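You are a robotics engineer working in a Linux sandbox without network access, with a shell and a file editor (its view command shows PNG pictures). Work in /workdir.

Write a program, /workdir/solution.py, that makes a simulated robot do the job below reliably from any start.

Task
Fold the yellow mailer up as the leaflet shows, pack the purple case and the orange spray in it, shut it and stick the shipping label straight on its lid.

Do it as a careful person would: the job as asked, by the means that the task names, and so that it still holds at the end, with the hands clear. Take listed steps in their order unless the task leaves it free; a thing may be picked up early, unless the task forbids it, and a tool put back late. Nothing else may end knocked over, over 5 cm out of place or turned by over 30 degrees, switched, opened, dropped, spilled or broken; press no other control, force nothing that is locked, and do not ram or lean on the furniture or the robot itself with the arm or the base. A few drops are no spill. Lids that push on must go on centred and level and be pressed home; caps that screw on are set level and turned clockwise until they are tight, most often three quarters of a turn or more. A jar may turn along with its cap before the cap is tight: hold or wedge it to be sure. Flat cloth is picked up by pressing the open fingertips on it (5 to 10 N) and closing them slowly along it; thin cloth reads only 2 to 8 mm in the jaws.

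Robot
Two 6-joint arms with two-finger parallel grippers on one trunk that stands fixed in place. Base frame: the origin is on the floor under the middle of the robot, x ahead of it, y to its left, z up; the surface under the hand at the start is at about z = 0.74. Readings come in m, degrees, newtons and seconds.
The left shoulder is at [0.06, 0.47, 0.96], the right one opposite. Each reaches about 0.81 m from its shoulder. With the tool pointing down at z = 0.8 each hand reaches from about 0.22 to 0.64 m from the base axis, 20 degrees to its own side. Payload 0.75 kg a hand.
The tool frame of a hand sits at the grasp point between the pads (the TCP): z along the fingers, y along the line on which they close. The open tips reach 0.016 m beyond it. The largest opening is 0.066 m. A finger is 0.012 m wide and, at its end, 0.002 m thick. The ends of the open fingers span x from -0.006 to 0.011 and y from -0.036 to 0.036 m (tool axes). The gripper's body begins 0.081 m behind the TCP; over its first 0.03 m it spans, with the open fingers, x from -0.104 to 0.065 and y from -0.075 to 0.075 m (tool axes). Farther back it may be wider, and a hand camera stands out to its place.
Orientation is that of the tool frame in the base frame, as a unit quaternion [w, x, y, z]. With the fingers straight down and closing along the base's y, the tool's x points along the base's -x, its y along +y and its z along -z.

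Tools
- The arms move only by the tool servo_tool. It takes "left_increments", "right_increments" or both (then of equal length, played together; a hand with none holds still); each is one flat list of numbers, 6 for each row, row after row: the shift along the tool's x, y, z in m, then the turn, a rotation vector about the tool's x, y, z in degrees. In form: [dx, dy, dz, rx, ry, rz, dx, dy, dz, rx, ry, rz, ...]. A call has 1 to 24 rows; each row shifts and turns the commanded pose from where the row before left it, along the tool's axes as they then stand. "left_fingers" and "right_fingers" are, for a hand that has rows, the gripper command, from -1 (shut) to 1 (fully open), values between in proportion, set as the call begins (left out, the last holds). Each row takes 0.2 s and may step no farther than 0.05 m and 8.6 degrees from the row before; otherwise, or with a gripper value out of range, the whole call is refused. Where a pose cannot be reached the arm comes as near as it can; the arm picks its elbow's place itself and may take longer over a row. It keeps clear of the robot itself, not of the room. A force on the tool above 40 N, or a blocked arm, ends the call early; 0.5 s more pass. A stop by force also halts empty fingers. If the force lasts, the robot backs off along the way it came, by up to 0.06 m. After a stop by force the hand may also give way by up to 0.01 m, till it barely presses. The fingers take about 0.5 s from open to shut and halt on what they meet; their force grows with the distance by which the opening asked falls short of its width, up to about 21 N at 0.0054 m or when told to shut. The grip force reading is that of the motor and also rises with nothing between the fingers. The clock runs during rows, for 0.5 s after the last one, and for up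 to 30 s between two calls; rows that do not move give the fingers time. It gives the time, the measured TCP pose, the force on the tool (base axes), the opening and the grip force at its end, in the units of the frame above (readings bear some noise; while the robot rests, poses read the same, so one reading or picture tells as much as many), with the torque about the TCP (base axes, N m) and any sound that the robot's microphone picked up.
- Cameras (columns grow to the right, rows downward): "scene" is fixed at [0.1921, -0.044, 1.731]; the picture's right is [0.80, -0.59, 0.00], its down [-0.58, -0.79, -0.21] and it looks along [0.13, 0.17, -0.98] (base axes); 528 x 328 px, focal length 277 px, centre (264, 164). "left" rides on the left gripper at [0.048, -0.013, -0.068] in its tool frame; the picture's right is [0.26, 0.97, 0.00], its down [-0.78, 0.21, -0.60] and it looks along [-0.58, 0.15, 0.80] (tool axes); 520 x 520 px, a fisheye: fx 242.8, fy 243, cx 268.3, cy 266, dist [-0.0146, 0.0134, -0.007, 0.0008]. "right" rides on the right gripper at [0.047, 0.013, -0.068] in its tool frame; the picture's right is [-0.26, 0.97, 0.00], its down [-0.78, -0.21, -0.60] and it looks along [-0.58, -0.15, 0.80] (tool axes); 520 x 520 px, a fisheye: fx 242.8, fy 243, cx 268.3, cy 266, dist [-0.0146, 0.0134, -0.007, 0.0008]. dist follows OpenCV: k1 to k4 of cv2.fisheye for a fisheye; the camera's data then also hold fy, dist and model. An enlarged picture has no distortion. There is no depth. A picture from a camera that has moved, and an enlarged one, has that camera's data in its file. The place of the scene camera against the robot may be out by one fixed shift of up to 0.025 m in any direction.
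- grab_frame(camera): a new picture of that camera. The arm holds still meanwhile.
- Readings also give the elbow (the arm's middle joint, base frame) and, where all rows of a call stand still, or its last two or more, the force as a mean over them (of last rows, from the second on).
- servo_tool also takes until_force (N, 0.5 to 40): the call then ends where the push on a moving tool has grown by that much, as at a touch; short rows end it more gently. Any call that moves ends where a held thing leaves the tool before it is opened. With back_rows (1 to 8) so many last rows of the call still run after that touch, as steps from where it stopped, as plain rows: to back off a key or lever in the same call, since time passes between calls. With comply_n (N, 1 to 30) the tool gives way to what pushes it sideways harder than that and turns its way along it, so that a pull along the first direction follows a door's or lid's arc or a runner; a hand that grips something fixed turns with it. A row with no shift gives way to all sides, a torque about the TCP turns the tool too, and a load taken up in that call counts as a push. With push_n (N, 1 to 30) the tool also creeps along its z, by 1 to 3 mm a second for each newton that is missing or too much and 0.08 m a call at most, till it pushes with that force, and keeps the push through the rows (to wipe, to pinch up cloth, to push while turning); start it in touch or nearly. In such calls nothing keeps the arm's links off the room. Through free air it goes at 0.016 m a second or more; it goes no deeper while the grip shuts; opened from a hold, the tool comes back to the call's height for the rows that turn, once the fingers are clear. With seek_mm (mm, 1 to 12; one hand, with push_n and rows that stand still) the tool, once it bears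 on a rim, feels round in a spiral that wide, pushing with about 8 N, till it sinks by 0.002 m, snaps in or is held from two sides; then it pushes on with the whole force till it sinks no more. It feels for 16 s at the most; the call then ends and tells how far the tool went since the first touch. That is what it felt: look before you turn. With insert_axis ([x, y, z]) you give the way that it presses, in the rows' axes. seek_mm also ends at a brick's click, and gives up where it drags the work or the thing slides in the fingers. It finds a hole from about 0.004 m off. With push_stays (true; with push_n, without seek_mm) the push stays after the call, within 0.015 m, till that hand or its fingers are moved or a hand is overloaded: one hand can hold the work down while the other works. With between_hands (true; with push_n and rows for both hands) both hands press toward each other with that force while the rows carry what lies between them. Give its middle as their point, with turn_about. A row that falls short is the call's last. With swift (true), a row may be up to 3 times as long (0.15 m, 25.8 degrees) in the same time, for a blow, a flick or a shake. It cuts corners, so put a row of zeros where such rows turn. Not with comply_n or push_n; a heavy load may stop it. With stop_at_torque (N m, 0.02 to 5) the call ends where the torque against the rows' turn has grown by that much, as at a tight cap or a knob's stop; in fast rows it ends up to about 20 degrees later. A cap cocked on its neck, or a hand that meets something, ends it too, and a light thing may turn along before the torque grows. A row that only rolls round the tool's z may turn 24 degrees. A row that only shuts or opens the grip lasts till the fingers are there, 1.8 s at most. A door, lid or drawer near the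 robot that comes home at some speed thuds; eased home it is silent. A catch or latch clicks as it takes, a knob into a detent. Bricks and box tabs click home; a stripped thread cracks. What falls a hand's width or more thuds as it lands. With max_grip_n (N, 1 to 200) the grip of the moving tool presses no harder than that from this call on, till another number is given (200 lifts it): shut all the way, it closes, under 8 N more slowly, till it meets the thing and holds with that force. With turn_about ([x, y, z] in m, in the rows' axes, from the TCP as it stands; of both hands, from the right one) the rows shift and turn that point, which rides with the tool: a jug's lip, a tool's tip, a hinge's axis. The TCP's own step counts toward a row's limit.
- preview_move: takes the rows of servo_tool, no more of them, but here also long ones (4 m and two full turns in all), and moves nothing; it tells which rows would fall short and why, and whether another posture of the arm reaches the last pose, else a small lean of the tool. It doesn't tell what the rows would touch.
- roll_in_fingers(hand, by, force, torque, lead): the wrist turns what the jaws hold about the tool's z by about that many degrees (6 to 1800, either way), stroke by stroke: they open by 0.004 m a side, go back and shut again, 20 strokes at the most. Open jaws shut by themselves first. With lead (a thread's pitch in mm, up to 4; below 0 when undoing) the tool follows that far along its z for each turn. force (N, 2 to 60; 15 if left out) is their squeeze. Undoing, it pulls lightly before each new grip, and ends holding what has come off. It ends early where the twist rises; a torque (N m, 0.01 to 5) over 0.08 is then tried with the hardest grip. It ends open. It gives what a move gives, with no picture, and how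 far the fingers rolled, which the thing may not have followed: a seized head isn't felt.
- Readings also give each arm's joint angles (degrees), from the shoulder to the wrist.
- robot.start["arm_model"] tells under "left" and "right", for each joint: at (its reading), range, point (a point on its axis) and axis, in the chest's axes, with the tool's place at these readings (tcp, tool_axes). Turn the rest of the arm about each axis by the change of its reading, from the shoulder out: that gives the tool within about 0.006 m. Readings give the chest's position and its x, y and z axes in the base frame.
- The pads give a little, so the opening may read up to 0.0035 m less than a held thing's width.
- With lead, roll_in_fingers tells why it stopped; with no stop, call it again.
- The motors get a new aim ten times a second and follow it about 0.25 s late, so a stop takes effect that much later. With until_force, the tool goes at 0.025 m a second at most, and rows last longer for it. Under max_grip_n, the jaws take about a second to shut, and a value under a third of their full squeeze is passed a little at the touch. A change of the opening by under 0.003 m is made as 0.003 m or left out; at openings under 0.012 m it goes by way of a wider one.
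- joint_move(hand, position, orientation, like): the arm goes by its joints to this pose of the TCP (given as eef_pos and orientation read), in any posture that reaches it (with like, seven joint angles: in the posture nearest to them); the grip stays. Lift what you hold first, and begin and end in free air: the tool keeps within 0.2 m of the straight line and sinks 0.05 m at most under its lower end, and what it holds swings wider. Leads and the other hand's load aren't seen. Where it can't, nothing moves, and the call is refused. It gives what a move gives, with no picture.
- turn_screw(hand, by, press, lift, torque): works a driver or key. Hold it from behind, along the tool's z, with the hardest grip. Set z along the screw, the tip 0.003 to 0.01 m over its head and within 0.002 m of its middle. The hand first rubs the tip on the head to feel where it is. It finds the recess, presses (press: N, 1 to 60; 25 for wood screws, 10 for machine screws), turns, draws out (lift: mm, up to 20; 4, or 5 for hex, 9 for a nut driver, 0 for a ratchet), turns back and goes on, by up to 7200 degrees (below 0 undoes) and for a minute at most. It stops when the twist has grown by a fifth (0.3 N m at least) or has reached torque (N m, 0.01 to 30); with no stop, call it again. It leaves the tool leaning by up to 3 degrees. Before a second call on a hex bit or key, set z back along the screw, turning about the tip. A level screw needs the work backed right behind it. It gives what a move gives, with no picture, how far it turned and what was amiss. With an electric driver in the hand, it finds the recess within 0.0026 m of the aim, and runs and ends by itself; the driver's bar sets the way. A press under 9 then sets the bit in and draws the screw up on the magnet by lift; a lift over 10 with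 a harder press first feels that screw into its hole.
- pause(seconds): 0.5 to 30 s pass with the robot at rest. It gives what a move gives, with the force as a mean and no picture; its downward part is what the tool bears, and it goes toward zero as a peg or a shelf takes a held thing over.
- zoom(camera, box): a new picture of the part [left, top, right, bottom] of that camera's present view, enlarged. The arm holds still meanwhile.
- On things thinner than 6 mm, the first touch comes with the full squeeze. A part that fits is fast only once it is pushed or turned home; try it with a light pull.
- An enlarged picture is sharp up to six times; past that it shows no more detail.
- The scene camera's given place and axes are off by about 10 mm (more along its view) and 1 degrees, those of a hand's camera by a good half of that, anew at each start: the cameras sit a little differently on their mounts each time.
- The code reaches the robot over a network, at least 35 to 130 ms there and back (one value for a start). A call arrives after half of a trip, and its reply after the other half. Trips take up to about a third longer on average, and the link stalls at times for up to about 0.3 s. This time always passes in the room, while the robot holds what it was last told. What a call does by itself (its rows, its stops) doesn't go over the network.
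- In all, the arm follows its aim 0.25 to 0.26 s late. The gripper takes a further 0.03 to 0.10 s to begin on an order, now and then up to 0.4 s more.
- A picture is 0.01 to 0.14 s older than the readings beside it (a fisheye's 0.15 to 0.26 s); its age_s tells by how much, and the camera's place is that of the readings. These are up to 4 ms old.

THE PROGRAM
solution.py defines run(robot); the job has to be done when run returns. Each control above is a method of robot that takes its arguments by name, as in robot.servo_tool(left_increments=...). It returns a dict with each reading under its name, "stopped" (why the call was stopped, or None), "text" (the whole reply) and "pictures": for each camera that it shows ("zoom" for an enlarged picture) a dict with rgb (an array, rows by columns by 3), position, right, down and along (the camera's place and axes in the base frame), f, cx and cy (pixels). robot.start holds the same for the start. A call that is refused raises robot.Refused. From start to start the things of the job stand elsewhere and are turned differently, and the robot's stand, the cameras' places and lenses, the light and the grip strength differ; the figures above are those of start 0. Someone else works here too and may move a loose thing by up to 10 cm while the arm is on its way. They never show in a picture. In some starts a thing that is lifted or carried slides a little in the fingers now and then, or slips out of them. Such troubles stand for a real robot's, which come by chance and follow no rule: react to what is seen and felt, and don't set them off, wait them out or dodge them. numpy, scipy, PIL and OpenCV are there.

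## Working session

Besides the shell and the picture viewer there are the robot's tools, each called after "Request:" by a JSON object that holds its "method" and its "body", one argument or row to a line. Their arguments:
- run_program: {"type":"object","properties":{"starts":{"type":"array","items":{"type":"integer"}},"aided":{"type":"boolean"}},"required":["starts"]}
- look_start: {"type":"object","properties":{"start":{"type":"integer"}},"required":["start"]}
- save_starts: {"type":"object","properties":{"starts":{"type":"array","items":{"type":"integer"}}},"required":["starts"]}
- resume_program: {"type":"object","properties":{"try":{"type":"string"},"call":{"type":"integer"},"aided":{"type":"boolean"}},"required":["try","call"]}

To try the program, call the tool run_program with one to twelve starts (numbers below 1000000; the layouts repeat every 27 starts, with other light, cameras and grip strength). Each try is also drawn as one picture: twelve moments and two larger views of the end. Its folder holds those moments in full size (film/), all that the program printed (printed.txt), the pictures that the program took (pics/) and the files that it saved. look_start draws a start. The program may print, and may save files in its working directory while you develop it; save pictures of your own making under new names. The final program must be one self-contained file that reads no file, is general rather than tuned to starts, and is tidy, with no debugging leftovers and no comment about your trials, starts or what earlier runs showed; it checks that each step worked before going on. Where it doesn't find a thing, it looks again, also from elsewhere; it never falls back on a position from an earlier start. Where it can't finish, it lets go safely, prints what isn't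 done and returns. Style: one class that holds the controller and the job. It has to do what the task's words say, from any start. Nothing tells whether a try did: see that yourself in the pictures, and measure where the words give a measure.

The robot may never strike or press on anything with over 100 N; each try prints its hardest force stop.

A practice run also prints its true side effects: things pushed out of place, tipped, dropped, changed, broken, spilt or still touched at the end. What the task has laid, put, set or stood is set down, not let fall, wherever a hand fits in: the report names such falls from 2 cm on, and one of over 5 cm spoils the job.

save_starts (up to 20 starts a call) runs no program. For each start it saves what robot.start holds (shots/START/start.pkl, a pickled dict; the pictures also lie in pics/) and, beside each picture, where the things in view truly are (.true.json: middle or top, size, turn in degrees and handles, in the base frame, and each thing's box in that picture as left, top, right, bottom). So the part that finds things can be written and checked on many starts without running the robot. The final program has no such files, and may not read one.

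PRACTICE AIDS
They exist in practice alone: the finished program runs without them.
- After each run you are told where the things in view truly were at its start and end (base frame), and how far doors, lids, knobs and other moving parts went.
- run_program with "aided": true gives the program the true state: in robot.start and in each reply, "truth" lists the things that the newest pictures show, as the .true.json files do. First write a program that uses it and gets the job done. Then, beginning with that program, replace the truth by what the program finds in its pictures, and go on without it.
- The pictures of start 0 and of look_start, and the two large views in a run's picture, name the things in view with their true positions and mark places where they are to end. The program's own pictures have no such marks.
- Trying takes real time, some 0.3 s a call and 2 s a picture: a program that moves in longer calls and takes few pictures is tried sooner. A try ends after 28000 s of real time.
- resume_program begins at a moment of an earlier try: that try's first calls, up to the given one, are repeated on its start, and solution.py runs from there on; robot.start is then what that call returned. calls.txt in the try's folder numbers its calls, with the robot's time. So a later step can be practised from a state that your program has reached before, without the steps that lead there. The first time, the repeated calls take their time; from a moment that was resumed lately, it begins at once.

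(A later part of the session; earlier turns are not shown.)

```bash
cd /workdir && cat src/1_head.py src/2_arm.py
```

```text
"""Fold the yellow mailer, pack the purple case and the orange spray, shut it and label it.

Lengths are in millimetres and angles in degrees. The mailer's frame has its origin on the mat
under the middle of the mailer's floor, x toward the lid and y to the left. A pose is the point
between the fingertips together with the tool's axes.
"""
import cv2
import numpy as np
from scipy.ndimage import map_coordinates
from scipy.spatial import cKDTree
from scipy.spatial.transform import Rotation

LEFT, RIGHT, SCENE = 1, -1, 0
HANDS = (LEFT, RIGHT)
NAME = {LEFT: "left", RIGHT: "right", SCENE: "scene"}

MAT = 748.0          # height of the packing mat
FEEDER = 823.0       # height of the label on its feeder
TIP = 17.0           # from the TCP to the fingertips
WRIST = 199.7        # from the wrist to the TCP
LOWEST = np.array([-173, -102, 4, -173, 6, -170])
HIGHEST = np.array([173, 68, 170, 173, 124, 170])
LEVEL = np.array([[0, 0, 1], [0, 1, 0], [-1, 0, 0.0]])

# A joint trails its command by: friction, friction that grows with the load, an offset, sag under
# the load and a drifting rest. First guesses for each joint, and how far they may be out.
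TRAIL = np.array([[.17, 0, 0, 0, 0], [.9, .07, -.22, -.14, 0], [.38, .03, 0, -.1, 0],
                  [.2, 0, -.3, -.2, 0], [.12, .2, .12, -.5, 0], [.2, 0, .25, 0, 0]])
TRAIL_SPREAD = np.array([[.07, 0, .07, 0, .1], [.2, .03, .25, .04, .1], [.12, .03, .15, .08, .1],
                         [.1, .1, .3, .3, .1], [.08, .1, .12, .2, .1], [.1, 0, .3, 0, .1]])
TRAIL_NOISE = np.array([.13, .15, .18, .4, .2, .4])

# Poses from which each hand looks at the flat blank: x, y, z, heading, dip and roll.
SURVEY = {LEFT: [(0, 150, 190, -60, 80, 0), (-40, 200, 130, -40, 55, 0), (140, 200, 130, -110, 50, 0),
                 (90, 90, 140, -70, 50, -70), (30, 170, 140, -85, 55, 70), (60, 80, 140, -170, 80, 0),
                 (150, 110, 130, -30, 75, -60)],
          RIGHT: [(0, -150, 190, 60, 75, 0), (-30, -190, 140, 45, 50, 0), (120, -170, 140, 105, 50, 0),
                  (60, -90, 140, 75, 45, 70), (20, -150, 150, 85, 55, -70), (0, -80, 140, 160, 75, 0),
                  (20, -60, 130, 60, 55, -40)]}


def sin(angle):
    return np.sin(np.radians(angle))


def cos(angle):
    return np.cos(np.radians(angle))


def bearing(y, x):
    return np.degrees(np.arctan2(y, x))


def wrap(angle, period=360):
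    return (angle + period / 2) % period - period / 2


def rx(angle):
    c, s = cos(angle), sin(angle)
    return np.array([[1, 0, 0], [0, c, -s], [0, s, c]])


def ry(angle):
    c, s = cos(angle), sin(angle)
    return np.array([[c, 0, s], [0, 1, 0], [-s, 0, c]])


def rz(angle):
    c, s = cos(angle), sin(angle)
    return np.array([[c, -s, 0], [s, c, 0], [0, 0, 1]])


def turn(vector):
    return Rotation.from_rotvec(np.radians(vector)).as_matrix()


def turn_of(matrix):
    return np.degrees(Rotation.from_matrix(matrix).as_rotvec())


def aim(heading, dip, roll=0):
    """Tool axes with the fingers toward a heading and dipped; unrolled, the jaws are level."""
    return rz(heading) @ ry(dip) @ rx(roll) @ LEVEL


def upright(heading, to_x=0, to_y=0):
    """Tool axes with the fingers down, leaning by some degrees toward x and y."""
    return turn([to_y, -to_x, 0]) @ aim(heading, 90)


def along(fingers, jaws):
    """Tool axes from the direction of the fingers and the line on which they close."""
    z = np.asarray(fingers, float) / np.linalg.norm(fingers)
    x = np.cross(jaws, z)
    x /= np.linalg.norm(x)
    return np.c_[x, np.cross(z, x), z]


def cut_blank():
    """Panels of the blank: parent, a point on the crease, the crease's axis and the outline."""
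    def mirrored(half):
        return np.array(half + [(x, -y) for x, y in half[::-1]], float)

    front = [(-111.4, .1), (-112.8, 5.2), (-116.7, 9.2), (-122.1, 10.8), (-122.2, 85.3), (-59, 85.3)]
    tuck = [(237, 72.7), (271.9, 72.7), (280.3, 71), (287.5, 66.2), (292.2, 59.1), (293.9, 50.7)]
    ear = np.array([(62.1, 85), (119.9, 85), (118.1, 115.2), (103.8, 140), (66, 140), (62.1, 135.6)])
    wing = np.array([(124.8, 77), (125.9, 85.9), (129.8, 94.6), (136.4, 103.7), (146.7, 113.7),
                     (160.9, 124), (173, 131.1), (211.3, 131.2), (230.6, 77)])
    outer = mirrored([(88, 60.7), (152.3, 60.7)])[:, ::-1]
    top = mirrored([(151, 56.4), (158, 56.2)])[:, ::-1]
    inner = mirrored([(158, 56.2), (219.3, 53.4), (219.3, 43.5), (222.2, 40.5), (222.2, 21.5),
                      (219.3, 18.5)])[:, ::-1]
    panels = {"floor": (None, (0, 0, 0), (0, 0, 0), mirrored([(-59, 88), (59, 88)])),
              "front": ("floor", (-59, 0, 0), (0, 1, 0), mirrored(front)),
              "back": ("floor", (59, 0, 0), (0, -1, 0), mirrored([(59, 85.3), (122.9, 85.3)])),
              "lid": ("back", (122, 0, 0), (0, -1, 0), mirrored([(122, 77.8), (237.7, 77.8)])),
              "tuck": ("lid", (237, 0, 0), (0, -1, 0), mirrored(tuck))}
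    for side in HANDS:
        for name, parent, y, outline in (
                ("front ear", "front", 85, ear * [-1, 1]), ("back ear", "back", 85, ear),
                ("wing", "lid", 77, wing), ("outer", "floor", 88, outer),
                ("top", (side, "outer"), 151, top), ("inner", (side, "top"), 158, inner)):
            panels[side, name] = (parent, (0, side * y, 0), (side, 0, 0), outline * [1, side])
    return panels


def trace_edges(panels):
    """Points along both faces' edges: where, the edge's direction and the panel's number."""
    points, tangents, owners, strips = [], [], [], []
    for number, (*_, outline) in enumerate(panels.values()):
        rims = []
        for a, b in zip(outline, np.roll(outline, -1, 0)):
            count = int(np.linalg.norm(b - a) / 3) + 1
            rim = len(points) + 2 * np.arange(count)
            for share in (np.arange(count) + .5) / count:
                points += [(*(a + (b - a) * share), face) for face in (1.5, -1.5)]
            tangents += [(*(b - a) / np.linalg.norm(b - a), 0)] * 2 * count
            owners += [number] * 2 * count
            strips.append(np.r_[rim, rim[::-1] + 1])
            rims.append(rim)
        strips += [np.concatenate(rims), np.concatenate(rims) + 1]
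    return np.array(points), np.array(tangents), np.array(owners), strips


PANELS = cut_blank()
CREASES = list(PANELS)[1:]
POINTS, TANGENTS, OWNERS, STRIPS = trace_edges(PANELS)

# What is estimated from the pictures: the mailer's place (x, y, turn), the angle of each crease,
# each arm's errors (joint zeros, camera mount, base) and the scene camera's error.
PLACE = np.arange(3)
FOLD = {name: 3 + number for number, name in enumerate(CREASES)}
RIG = {LEFT: np.arange(19, 37), RIGHT: np.arange(37, 55), SCENE: np.arange(55, 61)}
ARM_SPREAD = [2] * 6 + [6] * 3 + [.7] * 3 + [4] * 3 + [.7] * 3
SPREAD = np.array([100, 100, 5] + [.2] * len(CREASES) + ARM_SPREAD * 2 + [20] * 3 + [1.2] * 3)


class MailerJob:
    """The controller of both arms, what it sees, and the steps of the job."""

    def __init__(self, robot):
        self.robot = robot
        self.reading = dict(robot.start)
        self.heard = ""
        self.belief = np.zeros(len(SPREAD))
        self.doubt = np.diag(SPREAD ** 2.0)
        self.views = []
        self.command = {side: self.joints(side) for side in HANDS}
        self.goal = dict(self.command)
        self.slack = {side: np.zeros(6) for side in HANDS}
        self.trail = {side: TRAIL.copy() for side in HANDS}
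        self.trail_doubt = {side: np.array([np.diag(s ** 2) for s in TRAIL_SPREAD]) for side in HANDS}

    # ------------------------------------------------------------------ kinematics

    @staticmethod
    def links(side, q):
        """Shoulder, elbow and wrist, the six joint axes and the tool's axes at these joints."""
        shoulder = np.array([60, side * 470, 960.0])
        upper = rz(q[0]) @ ry(q[1])
        fore = upper @ ry(q[2] - 90)
        rolled = fore @ rx(q[3])
        axes = rolled @ ry(q[4]) @ rx(q[5]) @ LEVEL
        elbow = shoulder + upper @ [60, 0, 300]
        hinges = np.array([[0, 0, 1], upper[:, 1], upper[:, 1], fore[:, 0], rolled[:, 1], axes[:, 2]])
        return shoulder, elbow, elbow + 300 * fore[:, 0], hinges, axes

    def forward(self, side, q):
        """TCP and tool axes as the robot reckons them."""
        _, _, wrist, _, axes = self.links(side, q)
        return wrist + WRIST * axes[:, 2], axes

    @staticmethod
    def inverse(side, tcp, axes):
        """Joints for a TCP as the robot reckons it, the wrist always bent the same way."""
        x, y, z = tcp - WRIST * axes[:, 2] - [60, side * 470, 960]
        span, upper, crook = np.linalg.norm([x, y, z]), np.hypot(60, 300), bearing(60, 300)
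        if span > upper + 299.5:
            raise RuntimeError(f"the {NAME[side]} hand cannot reach that far")
        lift = np.degrees(np.arccos((upper ** 2 + span ** 2 - 300 ** 2) / (2 * upper * span)))
        bend = np.degrees(np.arccos((span ** 2 - upper ** 2 - 300 ** 2) / (2 * upper * 300)))
        waist, shoulder, elbow = bearing(y, x), bearing(np.hypot(x, y), z) - lift - crook, bend + crook
        m = (rz(waist) @ ry(shoulder + elbow - 90)).T @ axes @ LEVEL.T
        return np.array([waist, shoulder, elbow, bearing(m[1, 0], -m[2, 0]),
                         bearing(np.hypot(m[1, 0], m[2, 0]), m[0, 0]), bearing(m[0, 1], m[0, 2])])

    def joints(self, side):
        """The arm's present joints, taken from the finely resolved pose reading."""
        w, x, y, z = self.reading[NAME[side] + "_orientation"]
        tcp = 1000 * np.array(self.reading[NAME[side] + "_eef_pos"])
        return self.inverse(side, tcp, Rotation.from_quat([x, y, z, w]).as_matrix())

    def true_pose(self, side, q, errors=None):
        """Where the fingertips truly are at these joint readings."""
        errors = self.belief[RIG[side]] if errors is None else errors
        shoulder, _, wrist, _, axes = self.links(side, q + errors[:6])
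        base = turn(errors[15:])
        return shoulder + errors[12:15] + base @ (wrist + (WRIST + TIP) * axes[:, 2] - shoulder), base @ axes

    def joints_for(self, side, tip, axes, roll=0.0):
        """Joint readings for a true pose; the last joint is counted on from near `roll`."""
        errors = self.belief[RIG[side]]
        shoulder, base = np.array([60, side * 470, 960]), turn(errors[15:])
        tcp = shoulder + base.T @ (tip - TIP * axes[:, 2] - errors[12:15] - shoulder)
        q = self.inverse(side, tcp, base.T @ axes) - errors[:6]
        q[5] = roll + wrap(q[5] - roll)
        if (q < LOWEST)[:5].any() or (q > HIGHEST)[:5].any():
            raise RuntimeError(f"the {NAME[side]} arm cannot take that posture")
        return q

    def pose(self, side):
        return self.true_pose(side, self.joints(side))

    def aimed(self, side):
        return self.true_pose(side, self.goal[side])

    def opening(self, side):
        return 1000 * self.reading[NAME[side] + "_opening"]

    # ------------------------------------------------------------------ soft joints

    def trail_terms(self, side, q):
        shoulder, elbow, wrist, hinges, axes = self.links(side, q)
        pivots = np.array([shoulder, shoulder, elbow, wrist, wrist, wrist])
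        load = -np.array([0, 6.5, 3.6, 0, 0, 0])
        for mass, centre, carried in ((.8, shoulder + .68 * (elbow - shoulder), 2),
                                      (.73, elbow + .62 * (wrist - elbow), 3),
                                      (.95, wrist + axes @ [-13, 0, 105], 6)):
            torque = (hinges * np.cross(centre - pivots, [0, 0, -.00981 * mass])).sum(1)
            load[:carried] += torque[:carried]
        slack = self.slack[side]
        bearing_load = np.where([0, 1, 1, 0, 0, 0], load, abs(load))
        return np.c_[slack, slack * bearing_load, np.ones(6), load, np.ones(6)]

    def lead(self, side, q):
        """How far the command must lead for the joints to come to rest at q."""
        return (self.trail_terms(side, q) * self.trail[side]).sum(1)

    def learn_trail(self, side, travelled):
        """Refine the lead from where the arm came to rest in free air."""
        q = self.joints(side)
        kept = np.exp(-travelled / 25)
        fade = np.array([1, 1, 1, 1, kept])
        for joint, terms in enumerate(self.trail_terms(side, q)):
            weights, doubt = self.trail[side][joint], self.trail_doubt[side][joint]
            weights *= fade
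            doubt *= np.outer(fade, fade)
            doubt[4, 4] += (1 - kept ** 2) * .15 ** 2 + .03 ** 2
            if abs(self.slack[side][joint]) == 1:
                gain = doubt @ terms / (terms @ doubt @ terms + TRAIL_NOISE[joint] ** 2)
                weights += gain * np.clip(self.command[side][joint] - q[joint] - terms @ weights, -.8, .8)
                doubt -= np.outer(gain, terms @ doubt)

    # ------------------------------------------------------------------ motion

    def call(self, control, **arguments):
        reply = getattr(self.robot, control)(**arguments)
        self.reading.update(reply)
        return reply

    def wait(self, seconds):
        self.call("pause", seconds=seconds)

    def row(self, side, start, end):
        (p, a), (r, b) = self.forward(side, start), self.forward(side, end)
        return np.r_[a.T @ (r - p) / 1000, turn_of(a.T @ b)]

    def send(self, queue, openings):
        """Play joint commands as servo rows, going on where only the grip's watch ends a call."""
        fingers = {NAME[side] + "_fingers": width / 33 - 1 for side, width in openings.items()}
        self.heard, restarts = "", 0
        while queue:
            rows, origin = {side: [] for side in queue[0]}, []
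            for number, commands in enumerate(queue):
                whole = [self.row(side, self.command[side], q) for side, q in commands.items()]
                parts = 1 + int(max(max(np.linalg.norm(r[:3]) / .046, np.linalg.norm(r[3:]) / 8.2) for r in whole))
                if len(origin) + parts > 24:
                    break
                for side, q in commands.items():
                    stations = np.linspace(self.command[side], q, parts + 1)
                    rows[side] += [self.row(side, a, b) for a, b in zip(stations, stations[1:])]
                    self.command[side] = q
                origin += [number] * parts
            increments = {NAME[side] + "_increments": np.ravel(r).tolist() for side, r in rows.items()}
            reply = self.call("servo_tool", **increments, **fingers)
            self.heard += reply["text"]
            done, stop = origin[-1] + 1, reply["stopped"]
            if stop or "out of reach" in reply["text"]:
                queue = [{**self.command, **commands} for commands in queue]
                self.command = {side: self.joints(side) for side in HANDS}
                restarts += 1
                if not stop or "left the tool" not in stop or restarts > 3:
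                    self.goal = dict(self.command)
                    raise RuntimeError(stop or "a pose was out of reach")
                done = origin[int(stop.split("row ")[1].split()[0]) - 1]
            queue = queue[done:]

    def play(self, tracks, openings, free):
        """Run the arms along their joint tracks, each command leading by what the joint trails."""
        start, queue = dict(self.goal), []
        for number in range(max(map(len, tracks.values()))):
            queue.append({})
            for side, track in tracks.items():
                before = np.clip(self.goal[side], LOWEST, HIGHEST)
                self.goal[side] = track[min(number, len(track) - 1)]
                q = np.clip(self.goal[side], LOWEST, HIGHEST)
                self.slack[side] = np.clip(self.slack[side] + (q - before) / .15, -1, 1)
                queue[-1][side] = q + self.lead(side, q)
        self.send(queue, {side: width for side, width in openings.items() if width is not None})
        for side in tracks if free else ():
            self.learn_trail(side, abs(self.goal[side] - start[side]).max())

    def line(self, side, poses, step, swivel=6):
        """Joint track along straight lines through the poses."""
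        (tip, axes), track = self.aimed(side), [self.goal[side]]
        for end, end_axes in poses:
            swing = turn_of(axes.T @ end_axes)
            count = int(max(np.linalg.norm(end - tip) / step, np.linalg.norm(swing) / swivel) - 1e-6) + 1
            for share in np.arange(1, count + 1) / count:
                track.append(self.joints_for(side, tip + (end - tip) * share, axes @ turn(swing * share), track[-1][5]))
            tip, axes = end, end_axes
        if abs(np.diff(track, axis=0)).max() > 45:
            raise RuntimeError(f"the {NAME[side]} wrist cannot follow that line")
        return track[1:]

    def move(self, side, *poses, opening=None, step=25, swivel=6, free=False):
        """Straight moves of one hand; `free` says that it ends without load."""
        self.play({side: self.line(side, poses, step, swivel)}, {side: opening}, free)

    def move_both(self, left, right, step=25, swivel=6, free=False):
        self.play({LEFT: self.line(LEFT, left, step, swivel), RIGHT: self.line(RIGHT, right, step, swivel)}, {}, free)

    def travel(self, side, pose, opening=None, roll=0.0):
        """A move by the joints through free air, for changes of posture."""
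        start, end = np.clip(self.goal[side], LOWEST, HIGHEST), self.joints_for(side, *pose, roll)
        way = np.linspace(start, np.clip(end, LOWEST, HIGHEST), 11)
        rows = np.array([self.row(side, a, b) for a, b in zip(way, way[1:])])
        count = 1 + int(max(10 * np.linalg.norm(rows[:, :3], axis=1).max() / .03,
                            10 * np.linalg.norm(rows[:, 3:], axis=1).max() / 7.5, abs(end - start).max() / 10))
        self.play({side: list(np.linspace(start, end, count + 1)[1:])}, {side: opening}, True)

    def grip(self, side, opening):
        self.play({side: [self.goal[side]]}, {side: opening}, False)

    def back_off(self, side, distance, rise=0):
        """Withdraw along the fingers, then upward."""
        tip, axes = self.aimed(side)
        tip = tip - distance * axes[:, 2]
        self.move(side, (tip, axes), (tip + [0, 0, rise], axes), free=True)
```

```bash
cd /workdir && cat src/3_see.py
```

```text
    # ------------------------------------------------------------------ the mailer's model

    @property
    def place(self):
        return self.belief[PLACE]

    def fold(self, crease):
        return self.belief[FOLD[crease]]

    def at(self, point, axes, pad=0.0, edge=3.5):
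        """The pose that brings a spot of the fingertips to a point of the mailer's frame.

        The spot lies `pad` along the jaws' line and `edge` across it.
        """
        x, y, yaw = self.place
        axes = rz(yaw) @ axes
        return [x, y, MAT] + rz(yaw) @ np.asarray(point, float) - axes @ [edge, pad, 0], axes

    def in_mailer(self, point):
        x, y, yaw = self.place
        return (np.asarray(point) - [x, y, MAT]) @ rz(yaw)

    @staticmethod
    def panel_frames(belief):
        """Rotation and shift that carry each panel from the flat blank to where it is."""
        frames = {"floor": (rz(belief[2]), np.array([*belief[:2], MAT + 1.5]))}
        for name in CREASES:
            parent, pivot, axis, _ = PANELS[name]
            (axes, shift), bend = frames[parent], turn(np.multiply(axis, belief[FOLD[name]]))
            frames[name] = (axes @ bend, shift + axes @ (pivot - bend @ pivot))
        return frames

    def on(self, panel, x, y, folds):
        """A point of the flat blank in the mailer's frame, were these creases so folded."""
        belief = self.belief.copy()
        belief[[FOLD[name] for name in folds]] = list(folds.values())
        axes, shift = self.panel_frames(belief)[panel]
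        return self.in_mailer(axes @ [x, y, 0] + shift)

    def edge_points(self, belief):
        axes, shifts = (np.array(part)[OWNERS] for part in zip(*self.panel_frames(belief).values()))
        return np.einsum("nij,nj->ni", axes, POINTS) + shifts, np.einsum("nij,nj->ni", axes, TANGENTS)

    # ------------------------------------------------------------------ pictures

    def make_view(self, camera, picture):
        """A picture with its colour masks and the points where yellow card meets the green mat."""
        u, _, v = np.linalg.svd(np.c_[picture["right"], picture["down"], picture["along"]])
        view = dict(picture, camera=camera, told=(1000 * np.array(picture["position"]), u @ v))
        if camera != SCENE:
            view["joints"] = self.joints(camera)
        rgb = cv2.GaussianBlur(picture["rgb"].astype(np.float32), (0, 0), .8)
        hue, saturation, value = view["hsv"] = cv2.split(cv2.cvtColor(rgb, cv2.COLOR_RGB2HSV))
        view["yellow"] = (hue > 30) & (hue < 62) & (saturation > .45) & (value > 40)
        view["green"] = (hue > 95) & (hue < 185) & (saturation > .2) & (value > 22) & (value < 190)
        warmth = rgb[..., 0] - rgb[..., 2]
        slope = np.dstack([cv2.Sobel(warmth, cv2.CV_32F, 1 - k, k) / 8 for k in (0, 1)])
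        steep = np.linalg.norm(slope, axis=2)
        rows, columns = np.nonzero(steep > 6)
        spots, peak = np.c_[columns, rows].astype(float), steep[rows, columns]
        inward = slope[rows, columns] / peak[:, None]
        before, after = self.sample(steep, spots - inward, 1), self.sample(steep, spots + inward, 1)
        keep = ((peak >= before) & (peak > after) & self.sample(view["yellow"], spots + 3 * inward)
                & self.sample(view["green"], spots - 3.5 * inward))
        offset = (before - after)[keep] / (before - 2 * peak + after)[keep] / 2
        view["spots"], view["inward"] = spots[keep] + inward[keep] * offset[:, None], inward[keep]
        return view

    @staticmethod
    def sample(image, pixels, order=0):
        return map_coordinates(image, [pixels[..., 1], pixels[..., 0]], order=order)

    def photograph(self, camera, points=None):
        """A new view; the scene camera enlarges the part around the points, or around the mailer."""
        if camera != SCENE:
            return self.make_view(camera, self.call("grab_frame", camera=NAME[camera])["pictures"][NAME[camera]])
        points = self.edge_points(self.belief)[0] if points is None else points
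        pixels = self.project(self.overview, self.camera_pose(self.overview), points)
        size = self.overview["rgb"].shape[1::-1]
        low = np.clip(pixels.min(0) - 14, 0, np.subtract(size, 50))
        high = np.clip(pixels.max(0) + 14, low + 50, size)
        box = [int(edge) for edge in (*low, *high)]
        return self.make_view(SCENE, self.call("zoom", camera="scene", box=box)["pictures"]["zoom"])

    def camera_pose(self, view, belief=None):
        """Where the camera of a view truly was."""
        errors = (self.belief if belief is None else belief)[RIG[view["camera"]]]
        position, axes = view["told"]
        if view["camera"] == SCENE:
            return position + errors[:3], turn(errors[3:]) @ axes
        tcp, told = self.forward(view["camera"], view["joints"])
        tip, tool = self.true_pose(view["camera"], view["joints"], errors)
        mount = told.T @ (position - tcp) - [0, 0, TIP] + errors[6:9]
        return tip + tool @ mount, tool @ turn(errors[9:12]) @ told.T @ axes

    @staticmethod
    def project(view, pose, points):
        x, y, z = np.moveaxis((points - pose[0]) @ pose[1], -1, 0)
        if "dist" in view:
            radius = np.hypot(x, y) + 1e-9
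            angle = np.arctan2(radius, z)
            scale = angle * np.polyval([*view["dist"][::-1], 1], np.minimum(angle, 1.5) ** 2) / radius
        else:
            scale = 1 / np.maximum(z, 1)
        return np.stack([view["cx"] + view["f"] * scale * x, view["cy"] + view.get("fy", view["f"]) * scale * y], -1)

    def plan_view(self, view, centre, height, reach, pitch=1.0):
        """The pixels of a level square around a centre; rows run along x, columns along y."""
        steps = np.arange(-reach, reach + pitch, pitch)
        x, y = np.meshgrid(centre[0] + steps, centre[1] + steps, indexing="ij")
        grid = np.dstack([x, y, np.full_like(x, height)])
        return grid, self.project(view, self.camera_pose(view), grid)

    # ------------------------------------------------------------------ following the mailer

    def silhouette(self, view, pose, points, tangents):
        """Which edge points bound the mailer in a view, their pixels and the inward direction."""
        pixels = self.project(view, pose, points)
        height, width = view["yellow"].shape
        mask = np.zeros((2 * height, 2 * width), np.uint8)
        corners = np.clip(16 * pixels, -3e4, 3e4).round().astype(np.int32)
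        for strip in STRIPS:
            cv2.fillPoly(mask, [corners[strip]], 1, shift=3)
        normal = (self.project(view, pose, points + tangents) - pixels) @ [[0, 1], [-1, 0]]
        normal /= np.linalg.norm(normal, axis=1, keepdims=True) + 1e-9
        ahead, behind = (self.sample(mask, 2 * pixels + k * normal).astype(int) for k in (2.2, -2.2))
        framed = ((pixels > 3) & (pixels < (width - 4, height - 4))).all(1)
        chosen = np.nonzero(framed & (ahead != behind))[0]
        return chosen, pixels[chosen], (normal * (ahead - behind)[:, None])[chosen]

    def twists(self, view, belief, frames):
        """How each estimated value moves each panel against the camera: shift and turn a unit."""
        twists = np.zeros((len(PANELS), 6, len(belief)))
        degree = np.radians(1)
        twists[:, 0, 0] = twists[:, 1, 1] = 1
        twists[:, :, 2] = degree * np.array([belief[1], -belief[0], 0, 0, 0, 1])
        for number, name in enumerate(PANELS):
            while name != "floor":
                parent, pivot, axis, _ = PANELS[name]
                axes, shift = frames[parent]
                spin = degree * axes @ axis
                twists[number, :, FOLD[name]] = np.r_[np.cross(axes @ pivot + shift, spin), spin]
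                name = parent
        position, axes = self.camera_pose(view, belief)
        for index in RIG[view["camera"]]:
            moved, turned = self.camera_pose(view, belief + .01 * (np.arange(len(belief)) == index))
            spin = 100 * degree * turn_of(turned @ axes.T)
            twists[:, :, index] = -np.r_[100 * (moved - position) + np.cross(position, spin), spin]
        return twists

    def evidence(self, view, belief, tolerance):
        """Normal equations that draw the model's outline onto the outline in one view."""
        pose = self.camera_pose(view, belief)
        points, tangents = self.edge_points(belief)
        chosen, pixels, inward = self.silhouette(view, pose, points, tangents)
        if min(len(chosen), len(view["spots"])) < 30:
            return 0, 0
        gap, match = cKDTree(np.c_[pixels, 25 * inward]).query(np.c_[view["spots"], 25 * view["inward"]])
        points, pixels, inward, owners = points[chosen[match]], pixels[match], inward[match], OWNERS[chosen[match]]
        miss = ((view["spots"] - pixels) * inward).sum(1)
        scale = view["f"] / np.linalg.norm(points - pose[0], axis=1)
        allowed = np.maximum(tolerance * scale, 1)
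        weight = (gap < 3 * allowed + 3 * scale + 8) / (1 + (miss / allowed) ** 2) ** 2 / (4 * allowed ** 2 + scale ** 2)
        pull = np.stack([((self.project(view, pose, points + unit) - pixels) * inward).sum(1) for unit in np.eye(3)], 1)
        twists = self.twists(view, belief, self.panel_frames(belief))
        slopes = np.einsum("ni,nij->nj", np.c_[pull, np.cross(points, pull)], twists[owners])
        # Each picture has a small error of its own: the camera's shift and turn, and an edge bias.
        own = np.c_[.4 * pull, np.radians(.03 if view["camera"] == SCENE else .1) * np.cross(points - pose[0], pull),
                    np.full(len(pull), .5)]
        table = np.c_[slopes, miss]
        shared = table.T @ (own * weight[:, None])
        normal = (table.T @ (table * weight[:, None])
                  - shared @ np.linalg.solve(own.T @ (own * weight[:, None]) + np.eye(7), shared.T))
        return normal[:-1, :-1], normal[:-1, -1]

    def agreement(self, belief):
        """Share of the outline, where nothing hides it, with card inside and mat outside."""
        points, tangents = self.edge_points(belief)
        right = seen = 0
        for view in self.views:
            pose = self.camera_pose(view, belief)
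            chosen, pixels, inward = self.silhouette(view, pose, points, tangents)
            reach = inward * (2 + 2 * view["f"] / np.linalg.norm(points[chosen] - pose[0], axis=1))[:, None]
            (card_in, card_out), (mat_in, mat_out) = (
                [self.sample(view[colour], pixels + k * reach) for k in (1, -1)] for colour in ("yellow", "green"))
            right += (card_in & mat_out).sum()
            seen += (card_in & mat_out | mat_in | card_out).sum()
        return right / (seen + 30)

    def refine(self, start, doubt):
        """Fit the estimate to the views from a starting point; gives it, its doubt and its worth."""
        belief, prior = start.copy(), np.linalg.inv(doubt)
        for tolerance in (24, 16, 16, 10, 10, 6, 4, 2.5, 1.5, 1, .8, .8):
            normal, pull = prior, prior @ (self.belief - belief)
            for view in self.views:
                more, further = self.evidence(view, belief, tolerance)
                normal, pull = normal + more, pull + further
            belief = belief + np.linalg.solve(normal, pull)
        return belief, np.linalg.inv(normal), self.agreement(belief)

    def search(self, reach):
        """The estimate moved to the place at which the mailer covers the most yellow."""
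        points = self.edge_points(self.belief)[0]
        middles = np.array([points[OWNERS == number].mean(0) for number in range(len(PANELS))])
        probes = self.in_mailer(np.r_[points[::23], (points + middles[OWNERS])[::41] / 2])
        steps = np.arange(-reach, reach + 1, 10)
        shifts = np.array([(x, y, 0) for x in steps for y in steps]) + [*self.place[:2], MAT]
        maps = [cv2.GaussianBlur(view["yellow"] - 1.0 * view["green"], (0, 0), 2) for view in self.views]
        best, found = -np.inf, self.belief.copy()
        for yaw in self.place[2] + np.arange(-32, 33, 8):
            spread = shifts[:, None] + probes @ rz(yaw).T
            score = sum(self.sample(image, self.project(view, self.camera_pose(view), spread)).sum(1)
                        for view, image in zip(self.views, maps))
            if score.max() > best:
                best, found[PLACE] = score.max(), (*shifts[score.argmax(), :2], yaw)
        return found

    def update(self, loose, still=False):
        """Take the views into the estimate; `loose` creases may be far from where they are believed."""
        spread = np.zeros(len(SPREAD))
        if not still:
            spread[PLACE], spread[list(FOLD.values())] = (15, 15, 4), 1
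            spread[[FOLD[name] for name in loose]] = 12
        doubt = self.doubt + np.diag(spread ** 2)
        fits = [self.refine(self.belief, doubt)]
        if fits[0][2] < .8:
            for name in loose:
                for change in (-30, 30):
                    start = max(fits, key=lambda fit: fit[2])[0].copy()
                    start[FOLD[name]] = self.fold(name) + change
                    fits.append(self.refine(start, doubt))
        if max(fit[2] for fit in fits) < .8:
            doubt[PLACE, PLACE] += np.square([80, 80, 20])
            fits.append(self.refine(self.search(140), doubt))
        belief, doubt, worth = max(fits, key=lambda fit: fit[2])
        if worth > .6:
            self.belief, self.doubt = belief, doubt
        return worth > .6

    def look(self, expected=None, shift=(0, 0)):
        """Find the mailer anew, given what has been done to it since the last look."""
        expected = expected or {}
        self.belief[[FOLD[name] for name in expected]] = list(expected.values())
        self.belief[:2] += shift
        for _ in range(2):
            self.views = [self.photograph(camera) for camera in (SCENE, *HANDS)]
            if self.update(expected):
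                return
        raise RuntimeError("the mailer does not look as it should")
```

```bash
cd /workdir && cat src/4_fold.py
```

```text
    # ------------------------------------------------------------------ getting ready

    def park(self, side):
        """Raise a hand to its own side of the mailer, from where its camera watches it."""
        self.travel(side, self.at((0, side * 200, 190), aim(-side * 85, 65)))

    def calibrate(self):
        """Learn the errors of arms and cameras from pictures of the flat blank."""
        self.overview = self.make_view(SCENE, self.robot.start["pictures"]["scene"])
        self.views, self.belief[PLACE] = [self.overview], (320, 110, 0)
        self.belief = self.search(220)
        self.update({}, still=True)
        taken = []
        for side in (RIGHT, LEFT):
            for x, y, z, heading, dip, roll in SURVEY[side]:
                self.travel(side, self.at((x, y, z), aim(heading, dip, roll)))
                self.wait(.5)
                self.views = [self.photograph(side)]
                if self.update({}, still=True):
                    taken += self.views
            if sum(view["camera"] == side for view in taken) < 5:
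                raise RuntimeError(f"the {NAME[side]} hand's camera did not find the blank")
            self.park(side)
            self.views = [self.photograph(SCENE)]
            self.update({}, still=True)
        self.mat_end = self.find_mat_end(taken)

    def find_mat_end(self, views):
        """The x at which the mat ends behind the blank."""
        ends = []
        for view in views:
            grid, pixels = self.plan_view(view, self.place[:2] + [300, 0], MAT, 200)
            green, bright = self.sample(view["green"], pixels), self.sample(view["hsv"][2], pixels) > 110
            end = green[:-8] & green[3:-5] & ~green[4:-4] & (bright & ~green & ~self.sample(view["yellow"], pixels))[8:]
            ends += list(grid[4:-4, :, 0][end])
        if len(ends) < 100:
            raise RuntimeError("the far edge of the mat was not seen")
        return np.median(ends) - .5

    # ------------------------------------------------------------------ front and back walls

    def slide_out(self):
        """Push the blank by its wings until the tuck flap overhangs the mat."""
        axes = {LEFT: aim(-60, 75), RIGHT: aim(70, 52)}
        goal = self.mat_end - 271

        def tips(x, z, y=122):
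            return [[self.at((x, side * y, z), axes[side], edge=9)] for side in HANDS]

        for _ in range(3):
            for side, (pose,) in zip(HANDS, tips(138, 60)):
                self.travel(side, pose, opening=0)
            self.move_both(*tips(138, 8), step=10, free=True)
            self.move_both(*tips(138, -4), step=4)
            self.belief[PLACE] = goal, self.place[1], 0
            self.move_both(*tips(155, -4), step=6)
            self.move_both(*tips(149, 40, 124), step=10)
            self.look()
            if self.place[0] > goal - 5:
                return
        raise RuntimeError("the blank did not slide to the mat's edge")

    def under_tuck(self, angle, radius, crease, roll, dip=0, heading=-90, y=52, pad=33):
        """Left fingertip under the tuck flap while all behind a crease is raised by an angle."""
        return self.at((crease + radius * cos(angle), y, 1.5 + radius * sin(angle)),
                       ry(-roll) @ aim(heading, dip, -90), pad)

    def crease_front(self):
        """Hold the front wall down and raise the rest, so that the wall springs up afterwards."""
        at, holder, scoop = self.at, upright(180, -3, 5), aim(-70, 40, -90)
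        x = self.mat_end + 14 - self.place[0]

        def raised(angle):
            return self.under_tuck(angle, 322, -59, angle + 5, dip=1.5 * max(0, 30 - angle))

        self.move(RIGHT, at((100, -122, 110), aim(70, 60)))
        self.travel(RIGHT, at((-95, -22, 110), holder))
        self.travel(LEFT, at((x, 100, 50), scoop, 33), opening=66)
        self.move_both([at((x, 90, 8), scoop, 33)], [at((-95, -22, 14), holder)], step=15, free=True)
        self.move_both([at((x, 85, -5), scoop, 33)], [at((-95, -22, -5), holder)], step=4)
        self.move(LEFT, at((x, 59, -5), scoop, 33), step=5)
        self.move(LEFT, at((x, 58, 8), scoop, 33), self.under_tuck(8, 338, -59, 8, 30, -80, 56),
                  self.under_tuck(20, 326, -59, 20, 15), step=8)
        self.move(LEFT, *map(raised, np.linspace(30, 80, 8)))
        self.wait(6)
        self.move(LEFT, *map(raised, (70, 60, 50, 40)))
        self.move(RIGHT, at((-98, -22, 40), holder), at((-100, -60, 110), holder))
        self.move(LEFT, raised(30), raised(20), self.under_tuck(10, 326, -59, 10, 30, -80, 56))

    def crease_back(self):
        """Hold the floor down and raise the lid, so that the back wall stays half up."""
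        at, holder = self.at, upright(180, 0, 5)
        self.move(RIGHT, at((-42, -22, 75), holder), at((-42, -22, 15), holder), step=15)
        self.move(RIGHT, at((-42, -22, -5), holder), step=5)
        self.look({"front": 24, "back": 15, "lid": 2})
        self.move(LEFT, *[self.under_tuck(b, 205, 59, min(b, 85), max(0, 45 - b)) for b in np.linspace(25, 108, 10)])
        self.move(LEFT, *[self.under_tuck(b, 205, 59, b) for b in (85, 70, 55)], self.under_tuck(45, 205, 59, 45, pad=0))
        self.move_both([self.under_tuck(45, 205, 59, 45, y=160, pad=0), self.under_tuck(60, 230, 59, 45, y=170, pad=0)],
                       [at((-42, -22, 70), holder)])
        self.look({"front": 24, "back": 43, "lid": 0})
        if min(self.fold("front") + 20, self.fold("back")) < 32:
            raise RuntimeError("the front and back walls did not take their creases")

    def square_up(self):
        """Push the back wall's foot with two fingertips: straight, and clear of the trunk."""
        at, axes = self.at, upright(180, 15)
        self.travel(RIGHT, at((-27, -135, 70), aim(82, 47)), opening=50)
        self.travel(LEFT, at((0, 150, 170), axes))
        self.move(LEFT, at((10, 0, 100), axes), at((25, 0, 30), axes), free=True)
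        self.move(LEFT, at((35, 0, 6), axes, edge=9), step=8, free=True)
        self.belief[PLACE] = max(385, self.place[0] + 4), self.place[1], 0
        self.move(LEFT, at((61, 0, 6), axes, edge=9), step=8)
        self.move(LEFT, at((30, 0, 30), axes), at((10, 60, 150), axes))
        self.look({"front": self.fold("front"), "back": self.fold("back")})

    def overfold(self, wall, way, pad=0):
        """Press a wall (-1 front, 1 back) far past upright and hold it, so that it stays upright."""
        for _ in range(10):
            tip, axes = self.pose(LEFT)
            x, _, z = self.in_mailer(tip + axes @ [3.5, pad, 0])
            angle = bearing(z - 1.5, wall * x - 59) + 4 + wall
            if angle > 156:
                break
            self.move(LEFT, way(min(angle + 14, 168)), step=4)
            self.wait(2)
        self.wait(10)

    def raise_front(self):
        """Fold the front wall up with a finger pad, the right hand holding the blank."""
        at, holder, high, first = self.at, aim(84, 48), upright(77, 15), self.fold("front")

        def pad(angle, gap=0):
            if angle < 110:
                under = np.interp(angle, [first - 8, 75], [28, 12])
                x, z = -63 - 63.2 * cos(angle) - gap + under * sin(20), 1.5 + 63.2 * sin(angle) - under * cos(20)
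            else:
                x, z = -59 - 51 * cos(angle) - 2.5 * sin(angle), 1.5 + 51 * sin(angle) - 2.5 * cos(angle)
            return at((x, -30, z), upright(77, 20), 33)

        self.move(RIGHT, at((27, -122, 25), holder), opening=40, free=True)
        self.travel(LEFT, at((-110, 40, 130), high, 33), opening=66, roll=-160)
        self.move(RIGHT, at((27, -122, -12), holder), step=10)
        self.move(LEFT, at((-128, -35, 60), high, 33), pad(first - 8, 2), step=10, free=True)
        self.move(LEFT, *map(pad, np.linspace(first - 6, 70, 9)), step=8)
        self.move(LEFT, *map(pad, np.linspace(77, 108, 6)), *map(pad, np.linspace(114, 150, 6)))
        self.overfold(-1, pad, 33)
        self.move(LEFT, *map(pad, (155, 140, 125, 110, 95, 85, 78)), at((-85, -35, 110), high, 33))
        self.move(RIGHT, at((27, -122, 25), holder))
        self.look({"front": 92, "back": self.fold("back"), (LEFT, "front ear"): -27, (RIGHT, "front ear"): -27})

    def raise_back(self):
        """Fold the back wall up by the lid, then by the wall itself."""
        at, holder, first = self.at, aim(82, 47), self.fold("back") - 3

        def push(angle, gap=0, y=None):
            radius, heading, dip, offset, across = (np.interp(angle, [40, 65, 85, 110, 125, 140], values) for values in (
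                [192, 188, 170, 130, 100, 54], [-82, -108, -122, -122, -118, -108], [8, 4, 8, 28, 44, 66],
                [15, 8, 5, 4.5, 4.5, 4.5], [56, 52, 46, 35, 25, 15]))
            return behind(angle, radius, offset + gap, y or across, aim(heading, dip, np.interp(angle, [65, 105], [-50, -90])))

        def release(angle):
            heading, dip, y, radius = (np.interp(angle, [90, 120, 145], values) for values in (
                [-128, -120, -108], [22, 40, 66], [56, 35, 15], [80, 70, 54]))
            return behind(angle, radius, 4.5, y, aim(heading, dip, -90))

        def behind(angle, radius, offset, y, axes):
            return at((59 + radius * cos(angle) + offset * sin(angle), y, 1.5 + radius * sin(angle) - offset * cos(angle)), axes)

        self.move(RIGHT, at((-27, -135, 25), holder), opening=50, free=True)
        self.move(RIGHT, at((-27, -135, -12), holder), step=10)
        self.travel(LEFT, at((0, 150, 190), upright(-90)), opening=0)
        self.travel(LEFT, push(first, 10, 190))
        self.move(LEFT, push(first - 2, 15, 110), push(first - 2, 15), step=12, free=True)
        self.move(LEFT, *map(push, np.linspace(first, 80, 6)))
        self.move(LEFT, *map(push, np.linspace(85, 125, 9)))
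        self.move(LEFT, *map(push, np.linspace(129, 150, 6)))
        self.overfold(1, push)
        self.move(LEFT, *map(release, np.linspace(155, 95, 7)), release(78), at((110, 110, 120), aim(-120, 25, -70)),
                  at((100, 170, 170), aim(-100, 20, -40)))
        self.look({"front": 92, "back": 92, "lid": 0, (LEFT, "back ear"): -27, (RIGHT, "back ear"): -27})

    def lean_lid(self):
        """Bend the lid back by its tuck flap, out of the way of all that follows."""
        back, first = self.fold("back"), self.fold("lid")

        def pinch(lid, y=50):
            folds = {"back": np.interp(lid, [-75, -25, first], [94, 97, back]), "lid": lid, "tuck": max(0, -.2 * lid)}
            return self.at(self.on("tuck", 264, y, folds), ry(-sum(folds.values())) @ aim(-90, 0, -90))

        self.move(LEFT, pinch(first, 150), pinch(first), opening=44, free=True)
        self.grip(LEFT, 0)
        self.move(LEFT, *map(pinch, np.linspace(-8, -75, 9)))
        self.wait(4)
        self.move(LEFT, *map(pinch, np.linspace(-68, -38, 4)))
        self.grip(LEFT, 44)
        self.move(LEFT, pinch(-38, 150))
        self.travel(LEFT, self.at((110, 190, 120), aim(-100, 45)))
        self.look({"front": self.fold("front"), "back": 90, "lid": -24, "tuck": 0})

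    # ------------------------------------------------------------------ ears

    def at_ear(self, side, wall, inward, outward, swing, dip=52, height=15):
        """Shut fingertips by an ear: so far inward of its wall and outward of its crease."""
        lean = min(self.fold("front" if wall < 0 else "back"), 92)
        roll = -45 if wall < 0 else np.interp(outward, [-14, 31], [-35 if side == LEFT else -50, 0])
        point = (wall * (59 + height * cos(lean) - inward * sin(lean)), side * (85 + outward),
                 1.5 + height * sin(lean) + inward * cos(lean))
        return self.at(point, aim(side * (wall * swing - 90), dip, side * roll))

    def sweep_ear(self, side, wall, approach):
        """Sweep an ear round its crease with a fingertip, low down, to about upright."""
        self.move(side, self.at_ear(side, wall, *approach[0]), self.at_ear(side, wall, *approach[1]),
                  opening=0, step=18, free=True)
        self.move(side, *[self.at_ear(side, wall, *spot) for spot in approach[2:] + [(28, 31, -5), (34, 8, 8)]], step=8)

    def overfold_ear(self, side, wall):
        self.move(side, self.at_ear(side, wall, 33, -14, 18), self.at_ear(side, wall, 29, -30, 24), step=8)
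        self.wait(8)
        self.move(side, self.at_ear(side, wall, 34, 0, 15), self.at_ear(side, wall, 34, 25, 5),
                  self.at_ear(side, wall, 40, 65, 0, 52, 55), step=12)

    def fold_left_ears(self):
        """Fold both left ears in; for the front one the second finger backs the wall."""
        approach = [(-48, 70, -15, 45, 45), (-45, 36, -15, 45), (-20, 42, -15, 48), (12, 43, -12)]

        def fork(inward, outward, height=22, pad=13):
            axes = aim(-93, 45)
            return self.at((inward - 59, 85 + outward, height), axes, pad * np.sign(axes[0, 1]))

        self.sweep_ear(LEFT, 1, approach)
        self.overfold_ear(LEFT, 1)
        self.move(LEFT, self.at((-30, 185, 60), aim(-90, 52, -45)), self.at((-100, 180, 50), aim(-80, 52, -45)), free=True)
        self.sweep_ear(LEFT, -1, approach)
        self.move(LEFT, fork(32, 9, pad=0), step=8)
        self.move(LEFT, fork(32, 9), opening=26, step=4)
        self.move(LEFT, fork(20, 9), fork(20, -6), fork(25, -16), fork(26, -36), step=8)
        self.wait(8)
        self.move(LEFT, fork(25, -16), fork(24, 15), fork(24, 60, 50), step=12)
        self.move(LEFT, self.at((-12, 170, 85), aim(-90, 55)), opening=30, free=True)
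        self.look({"front": 88, "back": 87, (LEFT, "front ear"): 86, (LEFT, "back ear"): 80})

    def fold_right_ears(self):
        """Fold both right ears in while the left hand presses the locked left wall down."""
        tip, axes = self.aimed(LEFT)
        self.grip(RIGHT, 30)
        self.move(LEFT, (tip - [0, 0, 11], axes), step=6)
        self.back_off(RIGHT, 50)
        self.move(RIGHT, self.at((0, -170, 100), aim(90, 52, 10)), free=True)
        self.look({"front": 90, "back": 90, (RIGHT, "front ear"): -15, (RIGHT, "back ear"): -20})
        for wall, approach in ((1, [(-32, 60, -15, 55, 60), (-30, 40, -15, 50), (-20, 42, -15, 48), (12, 43, -12)]),
                               (-1, [(-32, 60, 5, 55, 60), (-30, 40, 5), (-15, 42, 0), (12, 43, -5)])):
            self.sweep_ear(RIGHT, wall, approach)
            self.overfold_ear(RIGHT, wall)
            self.move(RIGHT, self.at((0, -170, 100), aim(90, 52, 10)), free=True)
        self.move(LEFT, (tip, axes), step=4)
        self.look({(RIGHT, "front ear"): 85, (RIGHT, "back ear"): 85})

    # ------------------------------------------------------------------ side walls

    def crease_left_side(self):
        """Hold the left flap down and roll the tray over it, so that the flap springs up afterwards."""
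        at, holder, front = self.at, aim(-90, 55), min(92, self.fold("front"))
        crease = np.array([0, 88, 1.5])
        spot = self.on((RIGHT, "front ear"), -92, -115, {(RIGHT, "front ear"): 0}) - crease

        def ear(roll, back=0):
            axes = rx(-roll) @ ry(front - 90) @ aim(90, 32 - roll / 4)
            return at(crease + rx(-roll) @ spot - back * axes[:, 2], axes)

        self.move(LEFT, at((-12, 141, 20), holder), opening=30, free=True)
        self.move(LEFT, at((-12, 141, -2), holder), step=5)
        self.move(RIGHT, at((-27, -150, 50), aim(82, 47)), at((-40, -180, 95), aim(85, 40)), ear(0, 45), ear(0),
                  opening=66, free=True)
        self.grip(RIGHT, 0)
        self.move(RIGHT, *map(ear, np.linspace(5, 52, 10)))
        self.wait(6)
        self.move(RIGHT, *map(ear, np.linspace(47, 30, 4)))
        self.move(LEFT, at((-12, 175, 50), holder), at((-12, 250, 100), holder))
        self.move(RIGHT, *map(ear, np.linspace(25, 0, 6)))
        self.grip(RIGHT, 30)
        self.move(RIGHT, ear(0, 45), at((-30, -150, 110), aim(85, 45)), free=True)
        self.look({"front": front, "back": self.fold("back"), (LEFT, "outer"): 26, (RIGHT, "front ear"): -15})

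    @staticmethod
    def side_axes(side, dip):
        """Jaws that straddle a side wall."""
        return aim(-90, dip, 90) if side == LEFT else ry(-15) @ aim(90, dip, -90)

    def under_flap(self, side, angle, dip, overlap=24, gap=0, lift=0):
        """Shut fingers under the free end of a side flap that stands at an angle."""
        y = 88 + 134 * cos(angle) - overlap * cos(dip) + (13 + gap) * sin(dip)
        z = 1.5 + 134 * sin(angle) - overlap * sin(dip) - (13 + gap) * cos(dip)
        return self.at((-4, side * y, z + lift), self.side_axes(side, dip))

    def bend_over(self, side):
        """Bend the upright flap over the ears, opening the jaws round it."""
        def bend(angle, opening=0):
            radius = np.interp(angle, [0, 90], [38, 42])
            y, z = 86 - radius * sin(angle) + 3 * cos(angle), 66 + radius * cos(angle) + 3 * sin(angle)
            return self.at((-4, side * y, z), self.side_axes(side, np.interp(angle, [0, 50], [62, 70])), side * opening / 2)

        self.move(side, *map(bend, (10, 20, 30, 40)), step=15)
        for opening in (16, 32, 48):
            self.move(side, bend(40, opening), opening=opening)
        self.move(side, *[bend(angle, 48) for angle in (50, 60, 70, 80, 90)], step=15)

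    def lock_side(self, side):
        """Push the inner wall down, pinch it to the outer wall and rock till its tabs click home."""
        def straddle(y, z, dip, pad=0):
            return self.at((-4, side * y, z), self.side_axes(side, dip), side * pad)

        self.move(side, *[straddle(92, z, dip, -24) for z, dip in ((52, 72), (44, 76), (36, 80), (28, 84))], step=4)
        for opening, *spot in ((33, 73, 23, 87), (21, 79, 18, 91), (0, 82, 14, 92)):
            self.move(side, straddle(*spot), step=4)
            self.grip(side, opening)
            if opening:
                self.grip(side, opening + 3)
        for dip in (82, 95) * 5:
            if "click" in self.heard:
                break
            self.move(side, straddle(89.5 - self.opening(side) / 2, 14, dip), step=2, swivel=2)
        self.move(side, straddle(85, 14, 90), swivel=2)
        if self.opening(side) > 14:
            raise RuntimeError(f"the {NAME[side]} side wall did not lock")
        for name in ("outer", "top", "inner", "front ear", "back ear"):
            self.belief[FOLD[side, name]] = 90

    def close_left_side(self):
        """Raise the left flap, roll it over the ears and lock it; the right hand keeps the back upright."""
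        at, holder, first = self.at, aim(86, 60), self.fold((LEFT, "outer"))
        back, splay = self.fold("back"), .7 * self.fold((RIGHT, "back ear"))
        if first < 18:
            raise RuntimeError("the left flap lies too low to get under it")

        def ear(angle, short=0):
            axes = ry(90 - angle) @ aim(90 + splay / 2, 40)
            spot = self.on((RIGHT, "back ear"), 95, -112, {"back": angle, (RIGHT, "back ear"): splay})
            return at(spot - short * axes[:, 2], axes)

        self.move(RIGHT, at((-12, -70, 90), holder), at((-12, -61, 22), holder), opening=16, free=True)
        self.move(RIGHT, at((-12, -61, -4), holder), step=5)
        self.travel(LEFT, at((-4, 245, 75), self.side_axes(LEFT, 40)), opening=0, roll=150)
        self.move(LEFT, self.under_flap(LEFT, first, 38, -4, 2), self.under_flap(LEFT, first, 38, 14, 2), free=True)
        self.move(LEFT, *[self.under_flap(LEFT, a, np.interp(a, [30, 90], [38, 62]), np.interp(a, [25, 45], [14, 24]))
                          for a in np.linspace(first, 92, 9)], step=15)
        self.bend_over(LEFT)
        self.move(RIGHT, at((-12, -70, 90), holder), at((0, -150, 110), aim(85, 45)), free=True)
        self.move(RIGHT, ear(back, 55), ear(back), opening=40, free=True)
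        self.grip(RIGHT, 0)
        self.move(RIGHT, *map(ear, np.linspace(back, 93, 4)))
        self.lock_side(LEFT)

    def close_right_side(self):
        """Lift the tray by its left wall, lower it with the right flap on the right hand, and lock that."""
        tip, axes = self.aimed(LEFT)
        spot, axes_in_mailer = self.in_mailer(tip), rz(-self.place[2]) @ axes
        self.belief[PLACE] = 390, max(90, self.place[1] - 40), 0

        def carried(lift):
            return self.at(spot + [0, 0, lift], axes_in_mailer, edge=0)

        def under(angle, lift=0):
            return self.under_flap(RIGHT, angle, np.interp(angle, [20, 90], [34, 62]), np.interp(angle, [0, 30], [18, 24]), 0, lift)

        self.move(RIGHT, self.at((-20, -200, 170), aim(90, 45, -30)), self.at((-4, -290, 190), aim(90, 40, -50)), free=True)
        self.move(LEFT, (tip + [0, 0, 100], axes), carried(130), free=True)
        self.move(RIGHT, self.under_flap(RIGHT, 0, 34, -20, 6, 130), self.under_flap(RIGHT, 0, 34, 18, 6, 130),
                  step=15, free=True)
        shares = np.linspace(0, 1, 10)[1:]
        self.move_both([carried(130 * (1 - k)) for k in shares], [under(60 * k, 130 * (1 - k)) for k in shares],
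                       step=30, swivel=8)
        self.move(RIGHT, *map(under, (68, 76, 84, 92)), step=15)
        self.bend_over(RIGHT)
        self.lock_side(RIGHT)
        for side in HANDS:
            self.grip(side, 28)
        for side in HANDS:
            self.back_off(side, 90)
        self.move(RIGHT, self.at((-20, -170, 170), aim(90, 60, -50)))
        for side in HANDS:
            self.park(side)
        self.look({"lid": self.fold("lid")})
```

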